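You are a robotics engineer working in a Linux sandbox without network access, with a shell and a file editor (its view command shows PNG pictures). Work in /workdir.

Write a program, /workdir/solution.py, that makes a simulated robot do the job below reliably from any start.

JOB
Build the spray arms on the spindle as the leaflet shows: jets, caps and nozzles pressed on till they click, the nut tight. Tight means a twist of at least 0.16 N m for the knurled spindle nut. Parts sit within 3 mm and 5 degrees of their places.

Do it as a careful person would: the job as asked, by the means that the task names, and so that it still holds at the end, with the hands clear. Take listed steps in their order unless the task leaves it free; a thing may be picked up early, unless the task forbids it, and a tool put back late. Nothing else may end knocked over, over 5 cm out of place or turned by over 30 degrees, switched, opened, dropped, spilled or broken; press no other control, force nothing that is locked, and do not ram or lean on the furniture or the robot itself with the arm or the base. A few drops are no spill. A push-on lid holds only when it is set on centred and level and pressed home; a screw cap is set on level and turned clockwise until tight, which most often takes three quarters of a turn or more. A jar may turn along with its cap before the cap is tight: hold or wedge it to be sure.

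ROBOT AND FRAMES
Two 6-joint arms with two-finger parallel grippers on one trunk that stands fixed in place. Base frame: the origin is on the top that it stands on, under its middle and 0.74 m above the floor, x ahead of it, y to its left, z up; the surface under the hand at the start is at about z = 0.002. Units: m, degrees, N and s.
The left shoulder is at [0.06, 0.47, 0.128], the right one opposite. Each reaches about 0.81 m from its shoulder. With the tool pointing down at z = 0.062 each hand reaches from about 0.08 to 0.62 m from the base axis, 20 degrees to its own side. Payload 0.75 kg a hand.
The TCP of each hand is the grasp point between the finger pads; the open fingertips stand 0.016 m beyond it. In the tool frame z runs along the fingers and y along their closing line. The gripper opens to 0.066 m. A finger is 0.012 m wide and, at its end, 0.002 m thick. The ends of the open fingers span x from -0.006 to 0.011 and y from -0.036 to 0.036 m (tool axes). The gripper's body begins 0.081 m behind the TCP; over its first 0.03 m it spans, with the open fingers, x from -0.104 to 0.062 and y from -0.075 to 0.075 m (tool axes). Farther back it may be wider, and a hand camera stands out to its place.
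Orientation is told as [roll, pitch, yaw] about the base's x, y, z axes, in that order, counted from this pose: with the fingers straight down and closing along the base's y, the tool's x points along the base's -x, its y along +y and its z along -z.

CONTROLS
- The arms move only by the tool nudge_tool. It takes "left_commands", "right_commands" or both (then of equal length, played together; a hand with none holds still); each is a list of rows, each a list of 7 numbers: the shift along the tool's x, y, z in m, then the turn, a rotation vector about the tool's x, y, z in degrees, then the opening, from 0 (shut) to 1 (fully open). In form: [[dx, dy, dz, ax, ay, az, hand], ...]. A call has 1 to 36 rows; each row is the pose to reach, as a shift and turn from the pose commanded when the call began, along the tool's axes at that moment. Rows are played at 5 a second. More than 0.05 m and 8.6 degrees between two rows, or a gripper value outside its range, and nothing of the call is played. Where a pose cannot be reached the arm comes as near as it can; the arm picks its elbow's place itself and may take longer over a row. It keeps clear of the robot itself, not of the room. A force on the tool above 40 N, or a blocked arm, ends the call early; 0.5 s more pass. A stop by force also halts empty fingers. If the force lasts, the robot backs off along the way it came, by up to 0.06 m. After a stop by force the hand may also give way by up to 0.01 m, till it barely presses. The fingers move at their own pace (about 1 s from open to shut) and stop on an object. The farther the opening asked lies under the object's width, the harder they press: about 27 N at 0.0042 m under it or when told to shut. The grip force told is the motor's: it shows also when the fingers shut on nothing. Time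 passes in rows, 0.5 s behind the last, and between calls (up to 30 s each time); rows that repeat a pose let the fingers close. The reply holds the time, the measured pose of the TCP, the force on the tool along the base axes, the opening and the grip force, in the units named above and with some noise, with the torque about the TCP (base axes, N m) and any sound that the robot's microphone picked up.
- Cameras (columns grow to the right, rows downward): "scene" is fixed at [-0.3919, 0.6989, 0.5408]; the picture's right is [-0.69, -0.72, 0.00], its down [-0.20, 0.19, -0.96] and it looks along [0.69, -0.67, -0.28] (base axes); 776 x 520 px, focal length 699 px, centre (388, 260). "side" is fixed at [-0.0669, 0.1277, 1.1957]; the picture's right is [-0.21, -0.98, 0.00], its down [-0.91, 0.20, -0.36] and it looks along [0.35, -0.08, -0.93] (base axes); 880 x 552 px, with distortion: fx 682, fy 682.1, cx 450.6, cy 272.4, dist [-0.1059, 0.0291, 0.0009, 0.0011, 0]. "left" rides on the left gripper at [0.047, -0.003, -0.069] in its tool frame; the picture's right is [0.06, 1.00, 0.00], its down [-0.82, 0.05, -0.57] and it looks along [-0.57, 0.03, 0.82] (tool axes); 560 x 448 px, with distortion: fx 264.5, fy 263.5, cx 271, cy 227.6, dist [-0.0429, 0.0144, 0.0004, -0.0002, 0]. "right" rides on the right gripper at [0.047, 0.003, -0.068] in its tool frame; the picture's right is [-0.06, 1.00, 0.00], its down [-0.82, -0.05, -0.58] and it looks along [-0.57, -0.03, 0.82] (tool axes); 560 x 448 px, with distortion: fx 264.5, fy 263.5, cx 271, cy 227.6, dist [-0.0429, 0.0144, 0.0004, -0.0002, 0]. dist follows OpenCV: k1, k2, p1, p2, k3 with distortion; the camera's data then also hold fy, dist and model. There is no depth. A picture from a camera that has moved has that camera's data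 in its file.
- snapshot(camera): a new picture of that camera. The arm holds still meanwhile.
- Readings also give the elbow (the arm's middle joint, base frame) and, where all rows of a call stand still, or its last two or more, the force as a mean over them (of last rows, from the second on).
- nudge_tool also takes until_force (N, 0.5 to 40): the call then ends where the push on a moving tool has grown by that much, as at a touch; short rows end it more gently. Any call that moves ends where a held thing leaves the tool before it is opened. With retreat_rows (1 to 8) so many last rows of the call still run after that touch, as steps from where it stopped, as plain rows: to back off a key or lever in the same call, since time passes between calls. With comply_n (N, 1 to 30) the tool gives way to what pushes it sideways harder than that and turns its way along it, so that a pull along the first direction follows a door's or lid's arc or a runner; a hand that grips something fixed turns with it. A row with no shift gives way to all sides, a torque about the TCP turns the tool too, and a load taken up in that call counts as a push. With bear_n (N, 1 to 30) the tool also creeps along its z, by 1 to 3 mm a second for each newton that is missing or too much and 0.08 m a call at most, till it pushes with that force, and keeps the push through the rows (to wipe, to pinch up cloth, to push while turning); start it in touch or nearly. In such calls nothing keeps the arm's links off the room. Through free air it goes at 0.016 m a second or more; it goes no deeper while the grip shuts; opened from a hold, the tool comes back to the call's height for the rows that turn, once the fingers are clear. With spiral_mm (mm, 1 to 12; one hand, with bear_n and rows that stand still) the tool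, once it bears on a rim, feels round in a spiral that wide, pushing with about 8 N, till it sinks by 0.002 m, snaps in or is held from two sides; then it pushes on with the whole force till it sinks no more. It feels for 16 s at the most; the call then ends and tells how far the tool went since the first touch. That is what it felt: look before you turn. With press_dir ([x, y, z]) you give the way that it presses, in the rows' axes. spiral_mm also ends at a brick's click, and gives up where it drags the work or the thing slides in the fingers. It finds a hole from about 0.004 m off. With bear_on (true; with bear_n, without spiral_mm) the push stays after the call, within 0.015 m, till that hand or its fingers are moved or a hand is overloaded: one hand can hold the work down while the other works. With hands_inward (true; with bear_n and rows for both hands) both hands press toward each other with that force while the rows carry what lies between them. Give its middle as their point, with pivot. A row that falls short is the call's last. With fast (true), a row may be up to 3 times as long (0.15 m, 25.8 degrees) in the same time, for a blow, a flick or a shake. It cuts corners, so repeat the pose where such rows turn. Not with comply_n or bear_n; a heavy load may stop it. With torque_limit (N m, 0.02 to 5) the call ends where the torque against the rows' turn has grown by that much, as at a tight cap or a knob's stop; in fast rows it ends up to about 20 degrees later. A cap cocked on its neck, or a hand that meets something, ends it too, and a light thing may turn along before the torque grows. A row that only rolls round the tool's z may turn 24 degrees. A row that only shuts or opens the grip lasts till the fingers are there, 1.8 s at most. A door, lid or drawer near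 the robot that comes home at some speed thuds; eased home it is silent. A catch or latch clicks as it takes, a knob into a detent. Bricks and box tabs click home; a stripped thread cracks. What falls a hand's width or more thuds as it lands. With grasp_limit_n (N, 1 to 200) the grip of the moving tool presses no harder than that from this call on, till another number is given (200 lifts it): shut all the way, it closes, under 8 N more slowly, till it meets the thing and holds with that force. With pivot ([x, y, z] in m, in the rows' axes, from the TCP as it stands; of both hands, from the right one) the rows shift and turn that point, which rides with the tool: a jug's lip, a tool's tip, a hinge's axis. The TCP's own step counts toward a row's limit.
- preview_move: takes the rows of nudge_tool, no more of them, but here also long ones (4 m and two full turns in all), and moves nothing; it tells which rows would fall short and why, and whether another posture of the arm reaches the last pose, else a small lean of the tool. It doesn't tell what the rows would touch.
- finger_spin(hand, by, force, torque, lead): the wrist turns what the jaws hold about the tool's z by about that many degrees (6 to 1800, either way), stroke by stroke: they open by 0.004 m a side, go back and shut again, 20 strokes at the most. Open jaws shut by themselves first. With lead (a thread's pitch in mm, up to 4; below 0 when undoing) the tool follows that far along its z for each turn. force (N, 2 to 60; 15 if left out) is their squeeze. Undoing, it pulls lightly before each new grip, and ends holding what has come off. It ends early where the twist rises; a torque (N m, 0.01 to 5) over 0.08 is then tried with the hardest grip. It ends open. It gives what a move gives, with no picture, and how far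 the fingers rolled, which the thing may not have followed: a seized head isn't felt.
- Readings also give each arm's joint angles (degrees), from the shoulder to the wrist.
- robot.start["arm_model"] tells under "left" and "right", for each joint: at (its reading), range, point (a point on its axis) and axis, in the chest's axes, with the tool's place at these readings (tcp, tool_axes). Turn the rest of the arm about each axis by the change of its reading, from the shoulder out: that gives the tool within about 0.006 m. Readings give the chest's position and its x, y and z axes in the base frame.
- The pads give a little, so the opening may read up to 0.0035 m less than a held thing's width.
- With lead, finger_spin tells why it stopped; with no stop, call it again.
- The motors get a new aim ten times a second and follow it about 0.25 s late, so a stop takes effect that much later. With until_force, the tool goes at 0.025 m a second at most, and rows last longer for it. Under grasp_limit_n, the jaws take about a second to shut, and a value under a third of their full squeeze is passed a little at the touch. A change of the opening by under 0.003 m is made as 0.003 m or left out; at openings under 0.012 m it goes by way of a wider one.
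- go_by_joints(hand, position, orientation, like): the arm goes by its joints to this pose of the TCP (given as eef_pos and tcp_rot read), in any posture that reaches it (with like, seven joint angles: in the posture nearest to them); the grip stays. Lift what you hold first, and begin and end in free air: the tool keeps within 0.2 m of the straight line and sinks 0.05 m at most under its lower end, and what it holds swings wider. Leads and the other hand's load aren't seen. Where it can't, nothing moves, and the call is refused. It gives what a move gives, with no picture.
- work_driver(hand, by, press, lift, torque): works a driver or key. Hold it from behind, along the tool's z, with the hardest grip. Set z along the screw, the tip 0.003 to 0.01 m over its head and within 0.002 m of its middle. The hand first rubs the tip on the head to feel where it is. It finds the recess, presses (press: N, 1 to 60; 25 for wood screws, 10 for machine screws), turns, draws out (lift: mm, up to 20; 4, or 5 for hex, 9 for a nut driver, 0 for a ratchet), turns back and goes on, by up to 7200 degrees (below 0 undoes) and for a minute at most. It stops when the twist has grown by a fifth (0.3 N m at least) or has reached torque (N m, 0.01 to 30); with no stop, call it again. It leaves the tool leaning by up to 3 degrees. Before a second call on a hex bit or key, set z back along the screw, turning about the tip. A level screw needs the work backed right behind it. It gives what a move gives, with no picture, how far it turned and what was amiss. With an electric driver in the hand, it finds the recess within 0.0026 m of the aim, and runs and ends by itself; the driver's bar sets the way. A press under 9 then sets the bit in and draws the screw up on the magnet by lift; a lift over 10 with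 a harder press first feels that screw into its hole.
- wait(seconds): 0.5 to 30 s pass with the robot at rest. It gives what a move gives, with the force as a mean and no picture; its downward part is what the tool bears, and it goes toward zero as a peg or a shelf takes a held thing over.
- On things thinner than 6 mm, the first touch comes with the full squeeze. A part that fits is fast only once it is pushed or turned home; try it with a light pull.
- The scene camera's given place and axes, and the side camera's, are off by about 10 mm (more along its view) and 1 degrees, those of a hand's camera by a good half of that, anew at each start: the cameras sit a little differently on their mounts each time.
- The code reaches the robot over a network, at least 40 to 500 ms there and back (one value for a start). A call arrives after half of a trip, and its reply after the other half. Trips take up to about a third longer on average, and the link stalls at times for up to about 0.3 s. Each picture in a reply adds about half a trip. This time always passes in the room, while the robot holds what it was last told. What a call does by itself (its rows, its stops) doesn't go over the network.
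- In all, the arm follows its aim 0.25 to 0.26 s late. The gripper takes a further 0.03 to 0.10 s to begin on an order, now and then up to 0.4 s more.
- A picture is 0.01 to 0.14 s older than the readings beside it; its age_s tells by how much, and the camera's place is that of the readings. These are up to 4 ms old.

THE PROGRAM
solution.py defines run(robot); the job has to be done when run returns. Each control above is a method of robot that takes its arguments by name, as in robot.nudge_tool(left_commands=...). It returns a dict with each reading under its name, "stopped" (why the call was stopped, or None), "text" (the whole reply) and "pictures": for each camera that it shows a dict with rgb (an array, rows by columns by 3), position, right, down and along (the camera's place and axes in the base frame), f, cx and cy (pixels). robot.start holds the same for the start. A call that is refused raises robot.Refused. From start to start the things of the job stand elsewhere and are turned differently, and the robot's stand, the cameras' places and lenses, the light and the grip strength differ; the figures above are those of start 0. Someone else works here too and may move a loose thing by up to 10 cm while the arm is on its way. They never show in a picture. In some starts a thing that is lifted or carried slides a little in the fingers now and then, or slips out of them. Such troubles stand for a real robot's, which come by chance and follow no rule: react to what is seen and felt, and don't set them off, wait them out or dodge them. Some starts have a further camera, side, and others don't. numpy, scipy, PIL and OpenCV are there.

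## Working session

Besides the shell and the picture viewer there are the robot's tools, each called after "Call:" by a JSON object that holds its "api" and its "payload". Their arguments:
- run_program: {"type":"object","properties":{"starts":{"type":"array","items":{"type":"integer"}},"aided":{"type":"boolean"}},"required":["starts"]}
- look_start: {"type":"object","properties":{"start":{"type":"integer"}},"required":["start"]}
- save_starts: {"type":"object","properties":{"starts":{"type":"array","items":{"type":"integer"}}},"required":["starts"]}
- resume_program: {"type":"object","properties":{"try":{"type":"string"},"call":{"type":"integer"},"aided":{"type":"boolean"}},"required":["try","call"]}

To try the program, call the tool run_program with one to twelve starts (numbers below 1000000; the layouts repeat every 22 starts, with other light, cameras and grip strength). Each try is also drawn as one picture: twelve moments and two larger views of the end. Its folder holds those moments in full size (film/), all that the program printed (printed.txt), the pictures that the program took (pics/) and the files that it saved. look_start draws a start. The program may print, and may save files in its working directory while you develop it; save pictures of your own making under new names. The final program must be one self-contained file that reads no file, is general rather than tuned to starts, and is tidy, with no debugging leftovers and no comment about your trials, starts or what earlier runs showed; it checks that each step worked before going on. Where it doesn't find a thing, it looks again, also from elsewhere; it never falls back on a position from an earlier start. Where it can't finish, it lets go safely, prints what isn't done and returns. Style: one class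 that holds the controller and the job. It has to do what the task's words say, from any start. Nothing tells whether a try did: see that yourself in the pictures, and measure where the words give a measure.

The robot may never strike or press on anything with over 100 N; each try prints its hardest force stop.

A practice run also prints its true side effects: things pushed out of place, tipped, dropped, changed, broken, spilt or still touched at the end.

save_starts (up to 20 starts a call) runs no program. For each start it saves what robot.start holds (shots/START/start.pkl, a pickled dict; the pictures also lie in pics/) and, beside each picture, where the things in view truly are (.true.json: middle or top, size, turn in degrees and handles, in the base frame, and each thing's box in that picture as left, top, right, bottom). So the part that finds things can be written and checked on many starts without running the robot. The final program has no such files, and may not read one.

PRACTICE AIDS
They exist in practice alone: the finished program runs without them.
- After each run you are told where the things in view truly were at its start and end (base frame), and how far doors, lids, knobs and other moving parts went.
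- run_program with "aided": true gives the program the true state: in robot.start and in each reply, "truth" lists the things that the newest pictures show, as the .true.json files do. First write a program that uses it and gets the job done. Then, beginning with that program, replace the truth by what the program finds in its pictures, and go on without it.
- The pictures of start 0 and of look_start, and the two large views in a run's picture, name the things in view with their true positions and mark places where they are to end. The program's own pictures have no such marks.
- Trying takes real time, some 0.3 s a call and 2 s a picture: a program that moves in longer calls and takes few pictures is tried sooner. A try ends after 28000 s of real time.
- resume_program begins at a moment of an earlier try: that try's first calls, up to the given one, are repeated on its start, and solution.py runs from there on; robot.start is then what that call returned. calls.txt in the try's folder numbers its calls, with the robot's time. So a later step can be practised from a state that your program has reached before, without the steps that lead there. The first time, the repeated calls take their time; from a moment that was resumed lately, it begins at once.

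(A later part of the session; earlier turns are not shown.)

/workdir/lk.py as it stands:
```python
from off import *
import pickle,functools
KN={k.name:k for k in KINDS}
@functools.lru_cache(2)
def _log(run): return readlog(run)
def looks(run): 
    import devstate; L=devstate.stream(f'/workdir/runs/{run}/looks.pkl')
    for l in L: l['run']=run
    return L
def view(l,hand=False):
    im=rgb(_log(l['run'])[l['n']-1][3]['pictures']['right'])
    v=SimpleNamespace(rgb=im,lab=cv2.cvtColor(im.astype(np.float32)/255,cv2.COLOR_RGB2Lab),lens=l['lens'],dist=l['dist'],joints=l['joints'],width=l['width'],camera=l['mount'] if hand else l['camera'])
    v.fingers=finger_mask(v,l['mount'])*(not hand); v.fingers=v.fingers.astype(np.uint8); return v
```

```bash
cd /workdir; cat tmp/heldfit.py; cat tmp/zoom.py; grep -E "TRY|SHIFT|TROUBLE" runs/030_start8/debug.txt | cut -c1-330 | head -60; cat rp.py | head -40
```

```text
import sys; sys.path.insert(0,'/workdir')
from lk import *
np.set_printoptions(precision=2,suppress=True)
run=sys.argv[1]; ref=None
for l in looks(run):
    if not l['held']: ref=None; continue
    k=KN[l['held'][0]]; v=view(l,True); v.fingers=finger_mask(v,l['mount'])
    if ref is None:
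        ref,sh=fit_shape([v],k.shape,l['held'][1],doubts(.7,.7,.3,tilt=.7),(4,2.5,1.5,1.5),pivot=PADS); pl=ref; print()
    else:
        pl,sh=fit_shape([v],k.shape,ref,np.array([.15*MM,.7*MM,2.5*MM,.5*DEG,4*DEG,.01*DEG]),(5,3,2,1.5),pivot=PADS)
    print(l['n'],k.name,'%.2f'%sh,pl[:3,3]/MM,pl[:2,2]/DEG)
import sys; sys.path.insert(0,'/workdir')
from tools import *
run=sys.argv[1]; L=readlog(run); ims=[]; lab=[]
for n in map(int,sys.argv[2:]):
    while not L[n][3].get('pictures'): n-=1
    im=rgb(L[n][3]['pictures']['right'])[:,:,::-1]
    ims.append(im[150:270,215:335]); lab.append(n)
sheet(ims,4,'tmp/o.png',3.5,lab)
33 TRY -100.00 0.40 0 zs -0.11 m(0.3 -0.2) (0.1 -0.6 -4.1|0.19 y-180.0 t2) (-1.6 -2.2 -5.8|0.10 y-179.0 t2) (-1.6 -2.4 -6.0|0.32 y-179.0 t2) (-1.9 -2.6 -7.0|0.44 y-179.0 t2) (-1.9 -2.8 -7.1|0.67 y-179.0 t2) W(-1.8 -3.1 -7.8|0.50 y-179.0 t2) W(-1.9 -3.4 -7.9|0.28 y-178.0 t2) SEEN [-0.79 -1.24 -7.01] turn 0.96 pivot 0.02
46 TRY -100.00 1.30 0 zs -0.96 m(1.7 0.1) (1.6 -0.3 -3.5|0.16 y-178.0 t2) (1.8 -0.3 -3.9|0.35 y-178.0 t2) (1.7 -0.3 -4.1|0.28 y-178.0 t2) (1.7 -0.8 -4.2|0.52 y-178.0 t2) W(1.7 -1.8 -4.3|0.56 y-177.0 t2) W(1.9 -0.9 -4.1|0.43 y-178.0 t2) SEEN [3.16 -1.49 -4.25] turn -0.40 pivot 0.17
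64 TRY -100.00 -0.50 0 zs 0.07 m(-0.3 0.4) (-0.9 -1.2 -4.5|0.16 y-178.0 t2) (-0.8 -1.1 -4.8|0.40 y-178.0 t2) (-0.9 -0.9 -5.5|0.38 y-178.0 t2) (-0.8 -0.9 -5.8|0.51 y-178.0 t2) W(-0.8 -1.4 -6.5|0.23 y-177.0 t2) W(-0.8 -2.7 -6.4|0.23 y-177.0 t2) SEEN [-0.72 -1.04 -5.56] turn 0.70 pivot 0.14
77 TRY -100.00 0.40 0.90 zs -0.31 m(0.2 0.7) (0.6 0.7 -2.9|0.17 y-176.0 t1) (0.6 0.7 -3.4|0.41 y-176.0 t2) (0.3 0.7 -4.4|0.43 y-176.0 t2) (0.3 0.6 -4.7|0.66 y-176.0 t2) W(-1.4 -0.2 -6.1|0.43 y-176.0 t2) W(-1.4 -0.5 -6.3|0.42 y-176.0 t2) SEEN [-0.46 -0.94 -5.57] turn -0.33 pivot 2.63
92 TRY -100.00 0.40 -0.90 zs -0.72 m(0.3 -1.0) (0.5 -0.9 -2.7|0.20 y-176.0 t1) (-1.6 -2.0 -5.0|0.12 y-176.0 t2) (-1.5 -2.0 -5.1|0.35 y-176.0 t2) (-1.5 -3.2 -5.3|0.58 y-175.0 t2) W(-1.4 -3.2 -6.6|0.24 y-175.0 t2) W(-1.6 -3.5 -6.8|0.22 y-175.0 t2) SEEN [-0.18 -1.07 -6.94] turn 0.98 pivot 2.64
105 TRY -100.00 0.40 0 zs -0.35 m(0.5 -0.2) (1.3 -0.5 -3.6|0.04 y-176.0 t2) (1.3 -0.5 -3.8|0.28 y-176.0 t2) (1.4 -0.5 -4.1|0.21 y-176.0 t2) (1.4 -0.6 -4.2|0.44 y-176.0 t2) (1.4 -0.7 -4.4|0.67 y-175.0 t2) W(1.4 -2.0 -4.7|0.42 y-175.0 t2) W(1.3 -2.5 -4.7|0.41 y-175.0 t2) SEEN [2.99 -1.34 -4.59] turn 0.22 pivot 3.09
123 TRY -100.00 0.40 0 zs -0.04 m(0.5 -0.4) (2.0 -0.6 -4.1|-0.06 y-175.0 t2) (2.1 -0.6 -4.3|0.11 y-175.0 t2) (2.0 -0.7 -4.5|0.28 y-175.0 t2) (2.1 -0.8 -4.5|0.52 y-175.0 t2) W(2.1 -0.6 -4.5|0.49 y-175.0 t2) W(2.3 -0.7 -4.8|0.48 y-175.0 t2) SEEN [2.83 -1.59 -4.57] turn -0.62 pivot 3.21
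139 TRY -100.00 0.40 0 zs 0.13 m(0.7 -0.1) (1.8 -0.8 -3.1|0.05 y-175.0 t1) (1.7 -0.5 -3.7|0.21 y-175.0 t2) (1.7 -0.4 -3.9|0.47 y-175.0 t2) (1.8 -0.4 -4.2|0.69 y-175.0 t2) W(1.8 0.4 -4.4|0.41 y-175.0 t2) W(1.8 0.4 -4.5|0.30 y-175.0 t2) SEEN [2.65 -1.22 -4.35] turn -1.06 pivot 3.35
154 TRY 100.00 0.40 0 zs -0.29 m(0.2 0.1) (1.0 -1.2 -4.1|0.05 y-176.0 t2) (1.0 -1.4 -4.5|0.33 y-176.0 t2) (0.9 -1.5 -5.7|0.40 y-176.0 t2) (0.9 -2.0 -6.4|0.65 y-176.0 t2) W(0.9 -2.1 -6.5|0.46 y-176.0 t2) W(0.8 -2.2 -6.8|0.31 y-176.0 t2) SEEN [-0.31 -1.16 -6.51] turn -0.48 pivot 3.50
169 TRY 100.00 1.30 0 zs -0.44 m(1.3 0.3) (1.2 -1.2 -3.7|0.08 y-176.0 t2) (1.2 -1.3 -4.1|0.33 y-176.0 t2) (1.3 -1.2 -5.7|0.44 y-176.0 t2) (1.1 -1.7 -6.8|0.37 y-176.0 t2) (1.1 -1.8 -6.8|0.74 y-176.0 t2) W(1.3 -2.0 -7.7|0.56 y-177.0 t2) W(1.4 -2.2 -7.9|0.55 y-177.0 t2) SEEN [-0.22 -1.13 -7.34] turn -0.23 pivot 3.30
181 TRY 100.00 -0.50 0 zs -0.14 m(-0.7 0.2) (-1.5 0.6 -3.4|0.22 y-177.0 t2) (-1.5 0.5 -3.9|0.56 y-177.0 t2) W(-1.3 -0.2 -3.9|0.33 y-177.0 t2) W(-1.4 0.9 -3.9|0.24 y-177.0 t2) SEEN [-2.85 -0.15 -3.45] turn 0.77 pivot 3.29
194 TRY 100.00 0.40 0.90 zs -0.01 m(0.5 1.1) (1.3 0.3 -2.9|0.20 y-176.0 t1) (1.7 0.3 -4.6|0.33 y-176.0 t2) (1.8 0.1 -5.0|0.64 y-176.0 t2) W(1.7 0.1 -6.1|0.33 y-176.0 t2) W(1.6 -0.1 -6.1|0.22 y-177.0 t2) SEEN [-0.02 -1.17 -5.70] turn 1.13 pivot 4.76
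205 TRY 100.00 0.40 -0.90 zs -0.59 m(0.5 -1.0) (0.6 -1.1 -3.3|0.33 y-178.0 t2) (0.8 -1.1 -3.8|0.51 y-178.0 t2) W(0.8 -1.0 -3.6|0.34 y-178.0 t2) W(0.6 -0.6 -3.6|0.29 y-178.0 t2) SEEN [-1.10 1.33 -3.45] turn -0.83 pivot 4.96
217 TRY 100.00 0.40 0 zs -0.31 m(0.5 0.4) (2.0 -0.6 -3.9|0.11 y-178.0 t2) (2.0 -0.7 -4.4|0.35 y-178.0 t2) (2.2 -1.6 -6.0|0.40 y-179.0 t2) (2.1 -1.5 -6.2|0.75 y-179.0 t2) W(1.9 -1.5 -7.3|0.44 y-179.0 t2) W(2.0 -0.9 -7.1|0.34 y-178.0 t2) SEEN [-0.22 -1.14 -6.85] turn 0.50 pivot 5.28
222 TRY pressed True y-179.0 t2
251 TRY -55.00 0.40 0 zs 0.08 m(0.2 -0.3) (0.3 0.3 -1.1|0.38 y-178.0 t2) (0.3 0.5 -1.7|0.55 y-178.0 t2) W(0.2 0.7 -2.0|0.37 y-178.0 t2) W(0.3 1.3 -2.2|0.32 y-177.0 t2) SEEN [1.09 0.38 -0.82] turn 2.30 pivot 2.82
262 TRY -55.00 1.30 0 zs -0.80 m(1.0 -0.3) (-0.3 0.5 -1.2|0.43 y-178.0 t2) (-0.2 0.5 -2.0|0.55 y-178.0 t2) W(-0.3 0.8 -2.1|0.40 y-177.0 t2) W(-0.4 1.4 -2.6|0.30 y-177.0 t2) SEEN [1.10 0.43 -0.98] turn 1.70 pivot 2.73
277   SHIFT 0.98 [0.21 0.48 3.73] [-2.38 -0.50 -57.24]
277 TRY -55.00 -0.50 0 zs -0.37 m(-0.1 -0.5) (-0.5 -1.1 -0.2|0.74 y-179.0 t2) W(-0.4 -0.2 -0.8|0.32 y-178.0 t2) W(-0.4 0.0 -0.9|0.29 y-178.0 t2) SEEN [0.83 -0.04 -1.90] turn 1.34 pivot -2.38
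280 TRY not straight
310 TRY -55.00 0.40 0.90 zs -0.38 m(0.4 1.2) (-0.4 2.0 -1.8|0.24 y-177.0 t2) (-0.4 2.0 -2.3|0.50 y-178.0 t2) (0.0 2.0 -2.8|0.69 y-177.0 t2) W(-0.3 2.3 -3.4|0.46 y-177.0 t2) W(-0.3 2.4 -3.6|0.39 y-177.0 t2) SEEN [1.09 0.08 -2.42] turn 2.80 pivot 4.83
323 TRY -55.00 0.40 -0.90 zs -0.85 m(0.5 -1.2) (0.1 -0.6 -1.5|0.43 y-179.0 t1) (0.2 -0.4 -3.2|0.43 y-179.0 t2) (0.2 -0.3 -3.4|0.69 y-179.0 t2) W(0.1 -0.2 -3.7|0.38 y-178.0 t2) W(-0.0 0.7 -3.8|0.38 y-178.0 t2) SEEN [1.18 0.07 -2.52] turn 1.30 pivot 4.89
334 TRY -55.00 0.40 0 zs -0.94 m(0.7 -0.3) (0.2 -0.0 -1.0|0.38 y-178.0 t1) (-0.0 0.2 -2.4|0.50 y-178.0 t2) (-0.1 0.2 -2.7|0.70 y-178.0 t2) W(-0.2 0.3 -3.3|0.47 y-178.0 t2) W(-0.3 0.5 -3.4|0.43 y-177.0 t2) SEEN [1.09 0.12 -2.34] turn 1.46 pivot 4.78
343 TRY pressed False y-177.0 t2
346   SHIFT 0.95 [-0.89 0.26 -3.23] [3.68 0.07 -57.18]
346 TRY not straight
374 TRY -55.00 0.40 0 zs -0.16 m(0.4 0.0) (0.3 0.1 -1.6|0.34 y-177.0 t2) (0.2 0.2 -1.8|0.61 y-177.0 t2) W(0.3 0.6 -2.4|0.33 y-177.0 t2) W(-0.2 1.5 -2.1|0.27 y-176.0 t2) SEEN [1.03 0.61 -1.09] turn 2.29 pivot 1.53
389 TRY -55.00 0.40 0 zs -0.76 m(0.6 -0.2) (-0.2 1.2 -1.9|0.40 y-175.0 t2) (-0.2 1.3 -2.1|0.59 y-175.0 t2) W(-0.1 1.5 -2.3|0.43 y-175.0 t2) W(-0.0 1.6 -2.2|0.35 y-175.0 t2) SEEN [1.04 0.60 -1.21] turn 1.79 pivot 1.46
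401 TRY 55.00 0.40 0 zs 0.05 m(0.7 -0.3) (-0.0 -0.7 -0.9|0.52 y-173.0 t2) W(0.0 -0.4 -1.3|0.31 y-173.0 t2) W(0.2 2.1 -1.6|0.22 y-175.0 t2) SEEN [0.17 1.00 -0.38] turn -1.57 pivot 3.70
412 TRY 55.00 1.30 0 zs 0.13 m(1.1 -0.1) (0.2 0.0 -0.8|0.54 y-174.0 t2) W(0.1 0.1 -1.2|0.25 y-174.0 t2) W(-0.2 1.0 -1.5|0.20 y-175.0 t2) SEEN [0.21 0.77 -0.27] turn -0.84 pivot 4.11
427 TRY 55.00 -0.50 0 zs 0.08 m(-0.3 -0.5) (-0.1 0.4 -1.2|0.55 y-175.0 t2) W(-0.1 0.8 -1.5|0.32 y-175.0 t2) W(-0.1 0.7 -1.8|0.32 y-175.0 t2) SEEN [0.21 0.75 -0.59] turn -0.76 pivot 4.06
442 TRY 55.00 0.40 0.90 zs 0.05 m(0.1 0.5) (0.5 0.2 -1.4|0.53 y-175.0 t2) W(0.7 1.5 -1.8|0.38 y-176.0 t2) W(0.5 2.3 -1.9|0.26 y-178.0 t2) SEEN [0.30 0.80 -0.44] turn -3.22 pivot 4.48
453 TRY 55.00 0.40 -0.90 zs 0.00 m(0.4 -0.9) (0.5 0.1 -1.3|0.51 y-177.0 t2) W(0.3 0.8 -1.8|0.18 y-178.0 t2) W(0.7 1.5 -2.1|0.16 y-179.0 t2) SEEN [0.28 0.74 -0.54] turn -1.85 pivot 4.02
468 TRY 55.00 0.40 0 zs -0.29 m(0.5 -0.1) (0.5 -0.0 -0.7|0.55 y-178.0 t2) W(0.4 0.9 -1.7|0.18 y-179.0 t2) W(0.4 1.1 -1.7|0.20 y-179.0 t2) SEEN [0.31 0.69 -0.59] turn -1.40 pivot 4.01
480 TRY 55.00 0.40 0 zs -0.12 m(0.6 -0.3) (0.1 0.4 -1.1|0.51 y-180.0 t2) W(0.2 0.2 -1.8|0.26 y-180.0 t2) W(0.1 1.3 -2.2|0.05 y179.0 t2) SEEN [0.34 0.73 -0.68] turn -1.79 pivot 3.98
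491 TRY 55.00 0.40 0 zs 0.16 m(0.2 -0.2) (0.6 -0.0 -1.3|0.50 y179.0 t2) W(0.5 0.2 -1.8|0.14 y179.0 t2) W(0.9 0.9 -2.1|0.13 y178.0 t2) SEEN [0.33 0.78 -0.64] turn -1.56 pivot 3.74
# replay a logged run through a given core file, recording calls of chosen methods
import sys,pickle,importlib.util,io,copy,warnings; warnings.simplefilter('ignore')
sys.path.insert(0,'/workdir')
import numpy as np
from tools import readlog,rgb
class End(Exception): pass
class Rep:
    class Refused(Exception): pass
    def __init__(s,run,stop=None): s.L=readlog(run); s.start=s.L[0][3]; s.n=1; s.stop=stop or len(s.L)
    def __getattr__(s,name):
        def call(**kw):
            if s.n>=s.stop: raise End()
            n,nm,k,r=s.L[s.n]; s.n+=1
            if nm!=name: print('diverged at',n,nm,name); raise End()
            if 'refused' in r: raise s.Refused(r['refused'])
            r=dict(r)
            if r.get('pictures'): r['pictures']={c:dict(p,rgb=rgb(p)) for c,p in r['pictures'].items()}
            return r
        return call
def load(path):
    sp=importlib.util.spec_from_file_location('core',path); m=importlib.util.module_from_spec(sp); sys.modules['core']=m; sp.loader.exec_module(m); m.time.sleep=lambda t:None; return m
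def record(run,path):
    """states at every look: view + things"""
    m=load(path); R=Rep(run); m.ROBOT=R; m.LOG=io.StringIO(); out=[]
    import devstate; devstate.hook(m,R,f'/workdir/runs/{run}/states')
    look=m.Builder.look
    def T(p): return None if p is None else (p.kind.name,p.place.copy(),dict((y,k.name) for y,k in vars(p).get('fittings',{}).items()))
    def hook(b):
        v=look(b); f=sys._getframe(1); loc=f.f_locals
        out.append(dict(n=R.n,fn=f.f_code.co_name,joints=v.joints,width=v.width,camera=v.camera,mount=b.mount,tool=b.tool,lens=v.lens,dist=v.dist,held=T(b.held),part=T(loc['part']) if 'part' in loc else None,y=loc.get('y'),stack=[T(p) for p in b.stack],stand=b.stand and b.stand.place,cal=(b.base,b.offsets,b.flex)))
        return v
    m.Builder.look=hook
    try: m.run(R)
    except (End,R.Refused,m.Trouble) as e: print(run,'end',R.n,repr(e))
    pickle.dump(out,open(f'/workdir/runs/{run}/looks.pkl','wb'))
if __name__=='__main__': record(sys.argv[1],sys.argv[2])
```

```bash
cd /workdir; cut -c1-200 runs/025_start2/debug.txt | head -330 | tail -290 | awk 'NR<150'
```

```text
94   at grip [-0.50 1.20 -0.24]
97   held 0.79 [3.33 0.58 19.17] [0.22 0.03 -57.30] 12.90
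97 set down (412.0 -498.0 0.5 yaw 0.0 tilt 0.0) (415.4 -498.6 19.7 yaw -0.0 tilt 179.8)
103   left 0.98 (411.1 -498.2 -0.3 yaw 0.1 tilt 0.2)
103 pick bearing ring (406.8 -439.7 0.4 yaw 0.2 tilt 0.1) 0.00 0.00 49.80
105   seen 0.95 (407.0 -439.8 0.4 yaw 0.2 tilt 0.4)
107   seen 0.97 (407.0 -439.7 0.4 yaw 0.2 tilt 0.4)
109   seen 0.91 (407.2 -439.6 -0.3 yaw 0.2 tilt 0.3)
109   at grip [-0.73 -0.14 -0.45]
112   held 0.84 [4.10 0.60 19.56] [-0.07 -0.01 -57.30] 32.60
114   held 0.86 [4.10 0.57 19.50] [0.16 -0.05 -57.30] 32.60
116   held 0.86 [4.11 0.60 19.51] [0.01 -0.01 -57.30] 32.60
120   down [-0.28 -0.61 -0.95] [1.60 1.80 3.90]
121   down [0.04 -0.33 -0.56] [0.60 0.90 4.50]
122   down [-0.24 0.09 -0.84] [1.20 0.90 4.90]
125   on spindle 0.73 [-0.04 0.30 0.78] 0.04
125 pick wash arm (464.2 -32.2 0.0 yaw 1.0 tilt 0.0) 1.04 10.00 59.60
127   seen 0.71 (464.4 -31.6 -0.0 yaw 1.1 tilt 0.1)
131   seen 0.68 (464.4 -31.7 -0.2 yaw 1.1 tilt 0.1)
137   seen 0.57 (464.7 -31.4 -0.2 yaw 1.0 tilt 0.2)
137   at grip [-0.54 0.05 -1.33]
140   held 0.58 [6.85 0.62 35.81] [-9.54 -0.04 -56.50] 43.20
142   held 0.58 [6.97 0.61 35.77] [-9.73 -0.02 -56.46] 43.20
144   held 0.58 [6.91 0.60 35.79] [-9.71 -0.03 -56.47] 43.20
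148   down [-0.39 -0.76 -1.74] [1.00 0.10 3.20]
149   down [0.27 -0.28 -1.34] [0.50 1.40 2.90]
150   down [0.26 -0.26 -0.92] [0.30 1.10 3.40]
153   on spindle 0.81 [-0.12 0.03 0.19] 0.10
153 pick flushing cap (213.4 -225.1 -1.6 yaw -0.0 tilt 1.8) 0.00 0.00 37.80
155   seen 0.88 (214.0 -224.9 -2.1 yaw 0.0 tilt 1.3)
157   seen 0.86 (214.0 -224.9 -2.4 yaw 0.0 tilt 0.6)
160   seen 0.87 (214.1 -224.8 -2.3 yaw 0.0 tilt 0.2)
160   at grip [-0.77 -0.54 -0.65]
163   held 0.91 [2.42 0.59 20.66] [-0.49 -0.04 -57.29] 20.40
163 press flushing cap -146.00 0.00 (343.8 -375.8 88.7 yaw 0.1 tilt 179.5)
165   held 0.85 [2.48 0.56 20.69] [-0.66 -0.11 -57.29] 20.40
165   track 0.77 1 (341.5 -229.2 51.9 yaw -0.0 tilt 0.2)
165   stub 1.00 [341.56 -375.03 78.44]
168   held 0.83 [2.42 0.59 20.72] [-0.62 -0.05 -57.29] 20.40
168   track 0.72 1 (341.5 -229.3 51.9 yaw -0.1 tilt 0.3)
168   stub 1.00 [341.54 -375.04 78.45]
170   held 0.91 [2.47 0.48 20.85] [-0.75 -0.10 -57.29] 20.40
170   track 0.69 1 (341.5 -229.3 51.8 yaw -0.1 tilt 0.3)
170   stub 1.00 [341.52 -375.05 78.48]
175   sink [0.97 0.68 3.91] 0.90 2.90
180   sink [0.53 -0.18 3.03] 0.08 2.60
182   sink [0.83 0.05 2.23] 1.09 2.30
184   sink [-0.23 -0.07 -1.02] -1.19 -0.20
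185   sink [-0.61 -0.15 -3.19] -0.86 -0.60
186   sink [-0.25 0.06 -4.09] 0.59 3.00
187   sink [-0.60 -0.08 -6.26] 0.93 2.90
188   bear 6 [339.22 -375.91 74.05] 4.40 0
189   bear 10 [338.96 -376.17 72.57] 11.50 0
190   bear 14 [339.13 -375.97 71.68] 15.20 1
191   depth True -10.70
193 pick flushing cap (242.9 46.7 0.1 yaw -0.0 tilt 2.5) 0.00 0.00 37.80
195   seen 0.85 (243.7 45.8 0.0 yaw -0.0 tilt 1.0)
197   seen 0.85 (243.6 46.0 -0.7 yaw -0.0 tilt 0.7)
203 TROUBLE the hand does not get to its place
206 pick flushing cap (243.8 46.0 -1.0 yaw -0.0 tilt 0.9) -20.00 0.00 37.80
208   seen 0.86 (243.9 46.0 -0.6 yaw -0.0 tilt 0.3)
210   seen 0.78 (244.2 46.1 -0.6 yaw -0.0 tilt 0.4)
217   seen 0.84 (243.9 46.1 -0.9 yaw -0.0 tilt 1.1)
217   at grip [0.45 1.11 1.55]
220   held 0.86 [4.32 0.56 22.58] [-1.14 -0.08 -57.28] 20.40
220 press flushing cap 146.00 0.00 (345.3 -83.7 90.7 yaw -0.1 tilt 178.9)
222   held 0.88 [4.18 0.46 22.80] [-0.93 -0.07 -57.29] 20.40
222   track 0.74 1 (341.2 -228.9 52.2 yaw -0.4 tilt 0.2)
222   stub 0.00 [342.25 -82.97 78.70]
228   held 0.94 [4.08 0.47 22.98] [-1.19 -0.09 -57.28] 20.40
228   track 0.72 1 (341.3 -228.9 52.1 yaw -0.4 tilt 0.3)
228   stub 0.00 [342.24 -83.00 78.79]
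230   held 0.92 [4.22 0.50 22.80] [-1.30 -0.07 -57.28] 20.40
230   track 0.68 1 (341.3 -228.8 52.1 yaw -0.4 tilt 0.3)
230   stub 0.00 [342.29 -82.93 78.82]
233   sink [-0.01 0.44 2.30] -1.23 1.10
235   sink [0.15 0.02 0.41] -1.13 0.80
236   sink [0.07 -0.31 -3.18] -1.87 0.30
237   sink [-0.01 -0.24 -6.66] -2.55 -1.20
238   bear 6 [342.37 -83.62 74.89] 7.10 0
239   bear 10 [342.37 -83.62 74.49] 14.10 0
240   bear 14 [342.17 -83.40 73.59] 20.10 1
241   depth True -11.05
243 pick drive jet (236.4 -174.4 0.7 yaw 0.0 tilt 1.4) 0.00 0.00 32.80
245   seen 0.90 (236.2 -174.2 0.5 yaw 0.0 tilt 0.6)
247   seen 0.89 (236.4 -174.0 1.0 yaw 0.0 tilt 0.3)
251   seen 0.91 (236.2 -174.3 1.3 yaw 0.0 tilt 0.9)
251   at grip [-0.31 -0.59 -0.62]
254   held 0.87 [2.92 0.55 21.58] [0.90 -0.11 -57.29] 15.60
254 press drive jet -112.00 0.01 (343.8 -341.7 89.5 yaw -0.4 tilt 179.1)
256   held 0.92 [2.91 0.58 21.72] [0.66 -0.03 -57.29] 15.60
256   track 0.77 1 (341.2 -229.1 52.2 yaw 0.3 tilt 0.2)
256   stub 0.00 [341.82 -341.16 78.12]
258   held 0.92 [2.91 0.52 21.52] [0.61 -0.08 -57.29] 15.60
258   track 0.76 1 (341.2 -229.2 52.1 yaw 0.4 tilt 0.3)
258   stub 0.00 [341.90 -341.20 77.98]
260   held 0.89 [2.96 0.60 21.69] [0.51 -0.08 -57.29] 15.60
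260   track 0.75 1 (341.2 -229.1 52.1 yaw 0.4 tilt 0.3)
260   stub 0.00 [341.83 -341.11 78.05]
263   sink [0.50 0.18 4.45] 1.06 2.20
264   sink [0.01 0.10 1.18] 0.53 2.10
265   sink [-0.39 -0.18 -1.48] 0.24 1.30
266   sink [-0.78 -0.45 -4.54] -0.27 1.00
267   sink [-1.17 -0.73 -6.80] -0.41 0.20
268   bear 6 [339.81 -342.38 75.67] 9.50 0
269   bear 10 [339.91 -342.51 75.47] 13.80 0
270   bear 14 [340.11 -342.42 74.97] 18.50 0
271   bear 18 [339.61 -341.99 74.17] 19.50 1
272   depth True -8.60
274 pick drive jet (302.6 58.1 0.5 yaw 0.0 tilt 1.8) 0.00 0.00 32.80
276   seen 0.92 (302.7 57.9 0.8 yaw 0.0 tilt 0.8)
278   seen 0.92 (302.5 57.7 0.7 yaw 0.0 tilt 0.3)
285   seen 0.92 (302.5 58.2 0.9 yaw 0.0 tilt 0.4)
285   at grip [0.46 0.35 1.89]
288   held 0.97 [4.15 0.49 24.43] [-0.05 -0.04 -57.30] 15.60
288 press drive jet 112.00 0.01 (344.7 -117.6 92.4 yaw 0.4 tilt 179.9)
290   held 0.93 [4.17 0.54 24.47] [-0.15 -0.01 -57.30] 15.60
290   track 0.82 1 (341.2 -229.3 52.3 yaw -0.3 tilt 0.1)
290   stub 0.00 [341.64 -117.27 78.26]
292   held 0.95 [4.17 0.50 24.35] [-0.01 -0.03 -57.30] 15.60
292   track 0.74 1 (341.4 -229.2 52.1 yaw -0.2 tilt 0.1)
292   stub 0.00 [341.83 -117.19 78.15]
294   held 0.93 [4.25 0.48 24.15] [0.16 -0.01 -57.30] 15.60
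294   track 0.75 1 (341.3 -229.1 52.1 yaw -0.2 tilt 0.2)
294   stub 0.00 [341.73 -117.19 78.30]
300   sink [0.34 0.42 0.80] -1.86 -0.30
301   sink [0.40 0.04 -0.59] -0.15 2.60
302   sink [0.36 0.29 -2.78] 0.34 4.20
303   sink [-0.35 -0.67 -7.13] -1.87 -0.20
304   bear 6 [342.05 -117.81 77.93] 9.20 0
305   bear 10 [342.55 -117.62 77.53] 14.80 0
306   bear 14 [342.55 -117.53 77.43] 19.20 0
307   bear 18 [342.22 -117.56 76.24] 23.40 1
308   depth True -9.21
312 pick wash jet (56.4 -88.5 -0.5 yaw -0.0 tilt 1.7) 90.00 0.00 32.80
314   seen 0.91 (56.2 -88.6 -1.2 yaw 0.0 tilt 0.6)
316   seen 0.87 (56.2 -88.1 -1.8 yaw 0.0 tilt 0.3)
318   seen 0.89 (56.1 -88.1 -1.8 yaw 0.0 tilt 0.6)
318   at grip [1.58 -0.29 -0.47]
321   held 0.93 [2.89 0.57 19.10] [0.43 0.01 -57.29] 15.60
321 press wash jet -80.00 1.57 (341.6 -306.2 87.1 yaw 89.8 tilt 179.6)
323   held 0.95 [3.27 0.61 18.46] [0.16 -0.13 -57.30] 15.60
323   track 0.79 1 (341.0 -228.8 52.1 yaw -0.0 tilt 0.1)
323   stub 0.00 [340.92 -308.74 78.19]
325   held 0.88 [3.32 0.56 18.31] [0.47 -0.09 -57.29] 15.60
325   track 0.77 1 (340.9 -228.9 52.0 yaw -0.0 tilt 0.1)
325   stub 0.00 [340.79 -308.88 78.03]
327   held 0.98 [3.37 0.62 18.22] [0.34 -0.11 -57.29] 15.60
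327   track 0.79 1 (340.9 -228.9 52.0 yaw -0.0 tilt 0.1)
```

```bash
cd /workdir; awk '$1>=205 && $1<=226 || $1>=334 && $1<=347' runs/030_start8/debug.txt | cut -c1-150; grep -n -A22 "press rinse" runs/025_start2/debug.txt | grep -E "press|sink|bear|depth|stub" | cut -c1-110 | head -90
```

```text
205   held 0.91 [2.97 1.08 21.18] [4.96 -0.33 -57.08] 13.00
205   track 0.70 (335.4 -220.2 112.3 yaw 94.2 tilt 0.2)
205 TRY 100.00 0.40 -0.90 zs -0.59 m(0.5 -1.0) (0.6 -1.1 -3.3|0.33 y-178.0 t2) (0.8 -1.1 -3.8|0.51 y-178.0 t2) W(0.8 -1.0 -3.6|0.34 y-178.0 t2) W(0.6 
208   held 0.89 [2.92 1.08 21.17] [5.19 -0.31 -57.06] 13.00
208   track 0.71 (335.9 -220.1 111.8 yaw 93.4 tilt 0.1)
208   stub 0.64 [236.25 -226.02 135.39]
217   held 0.87 [2.83 1.06 21.29] [5.28 -0.37 -57.05] 13.00
217   track 0.61 (335.2 -220.1 112.3 yaw 93.9 tilt 0.2)
217 TRY 100.00 0.40 0 zs -0.31 m(0.5 0.4) (2.0 -0.6 -3.9|0.11 y-178.0 t2) (2.0 -0.7 -4.4|0.35 y-178.0 t2) (2.2 -1.6 -6.0|0.40 y-179.0 t2) (2.1 -1.5 -6
218   bear 6 [235.20 -225.67 132.68] 5.50 0
219   bear 10 [235.37 -225.67 132.01] 11.40 0
220   bear 14 [235.06 -224.83 131.03] 18.60 0
221   bear 18 [234.97 -224.89 127.65] 17.30 1
222 TRY pressed True y-179.0 t2
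334   held 0.91 [2.18 1.19 19.17] [4.78 -0.03 -57.10] 13.00
334   track 0.81 (335.6 -220.4 111.3 yaw 94.6 tilt 0.5)
334 TRY -55.00 0.40 0 zs -0.94 m(0.7 -0.3) (0.2 -0.0 -1.0|0.38 y-178.0 t1) (-0.0 0.2 -2.4|0.50 y-178.0 t2) (-0.1 0.2 -2.7|0.70 y-178.0 t2) W(-0.2 0.3 
335   bear 6 [390.22 -215.76 134.54] 6.50 0
336   bear 10 [390.10 -216.03 133.48] 11.20 0
337   bear 14 [390.28 -216.07 133.05] 19.00 0
338   bear 18 [390.03 -215.76 128.54] 19.50 0
339   bear 22 [389.99 -215.46 126.34] 32.10 0
340   bear 26 [389.95 -215.45 126.14] 36.10 0
341 STOP stopped in row 3 (right hand): the force on the tool passed its limit at 40 N (the readings are from after the stop); the commanded pose is n
342   bear 30 [389.95 -215.26 126.72] 1.50 0
343 TRY pressed False y-177.0 t2
346   SHIFT 0.95 [-0.89 0.26 -3.23] [3.68 0.07 -57.18]
346   held 0.95 [1.52 0.96 15.24] [3.68 0.07 -57.18] 12.50
346 TRY not straight
346 set down (428.0 -368.0 3.4 yaw 0.0 tilt 0.1) (430.5 -369.0 18.5 yaw -0.0 tilt 176.3)
501:744 press rinse nozzle -100.00 0.00 (445.0 -230.0 143.3 yaw -0.1 tilt 179.4)
504-746   stub 0.75 [441.86 -229.40 136.03]
507-748   stub 0.70 [441.47 -229.38 136.26]
510-750   stub 0.70 [441.44 -229.38 136.30]
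511-756   sink [-0.37 -0.10 10.11] 0.69 2.10
512-757   sink [-0.07 -0.00 8.51] 2.45 4.50
513-758   sink [0.24 0.27 2.25] -1.18 -2.00
514-762   sink [0.18 0.08 -0.71] -2.14 -2.60
515-763   sink [0.42 0.04 -2.40] -0.68 -1.40
516-764   sink [0.19 -0.11 -4.96] -0.99 -0.90
517-765   sink [0.33 0.39 -5.55] -0.29 1.40
518-766   sink [0.43 1.01 -5.85] 1.79 9.80
519-767   sink [0.66 1.04 -6.76] 3.65 8.40
520-768   bear 6 [441.40 -228.37 129.85] 10.20 0
521-769   bear 10 [441.44 -228.41 128.87] 16.60 0
522-770   bear 14 [440.95 -228.30 123.63] 12.90 1
523-771   depth True -13.28
530:782 press rinse nozzle 100.00 0.00 (245.1 -229.6 144.6 yaw -0.2 tilt 179.6)
533-784   stub 0.70 [241.48 -223.52 135.66]
536-786   stub 1.00 [242.15 -232.71 135.93]
539-788   stub 1.00 [242.21 -232.74 135.78]
540-791   sink [-0.04 -0.23 5.52] 0.14 0.50
541-792   sink [0.10 0.17 3.03] 0.30 1.20
542-794   sink [0.04 -0.13 1.95] 0.34 0.10
543-795   sink [0.01 0.13 -1.42] -0.32 -0.30
544-796   sink [-0.15 0.56 -2.70] 0.56 2.90
545-797   sink [-0.38 0.76 -5.06] 0.58 1.90
546-798   sink [-0.25 1.52 -5.74] 1.46 5.20
547-799   sink [-0.48 1.77 -6.63] 3.12 8.20
548-800   bear 6 [241.77 -231.31 130.82] 6.00 0
549-801   bear 10 [241.74 -231.21 130.63] 11.10 0
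550-802   bear 14 [241.82 -231.04 130.14] 15.10 0
551-803   bear 18 [242.09 -231.27 129.15] 17.30 0
552-804   bear 22 [241.82 -231.05 125.22] 18.10 1
560:822 press rinse nozzle -55.00 0.03 (399.7 -227.8 145.0 yaw 1.9 tilt 179.9)
563-824   stub 0.90 [396.47 -228.48 135.09]
566-826   stub 0.90 [396.57 -228.47 134.93]
569-828   stub 0.90 [396.58 -228.46 134.95]
570-829   sink [0.08 -0.37 0.07] -2.04 0.90
571-830   sink [0.67 -0.47 -2.23] 0.25 3.40
572-831   sink [0.31 -0.55 -3.41] 1.46 5.00
573-832   sink [0.41 -0.45 -3.71] 3.69 10.00
574-833   sink [0.54 -0.49 -5.10] 4.54 8.40
575-834   bear 6 [396.62 -229.37 132.24] 9.20 0
576-835   bear 10 [396.59 -229.60 131.45] 13.30 0
577-836   bear 14 [396.54 -229.71 127.19] 11.90 1
578-837   depth True -10.14
585:848 press rinse nozzle 55.00 0.01 (289.8 -229.9 145.0 yaw 0.3 tilt 179.6)
588-850   stub 1.00 [286.35 -229.29 136.13]
591-853   stub 1.00 [286.42 -229.30 136.12]
594-859   stub 1.00 [286.07 -229.33 136.76]
595-862   sink [-0.10 0.12 3.75] 0.83 2.90
596-863   sink [0.10 0.18 0.38] 0.25 0.30
597-864   sink [0.60 -0.54 -2.00] 0.30 -0.70
598-865   sink [0.47 -0.06 -4.17] -0.09 -1.00
599-866   sink [0.57 0.01 -4.67] 1.86 4.00
600-867   sink [0.74 0.48 -5.46] 3.08 8.50
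601-868   sink [0.54 0.61 -6.63] 3.86 11.30
602-869   bear 6 [286.36 -228.89 132.30] 8.90 0
603-870   bear 10 [286.36 -228.89 132.30] 12.50 0
604-871   bear 14 [286.36 -228.99 132.10] 16.30 0
605-872   bear 18 [286.46 -229.02 131.31] 18.20 0
606-873   bear 22 [286.43 -229.15 129.62] 22.40 0
607-874   bear 26 [286.14 -229.45 126.95] 24.40 1
```

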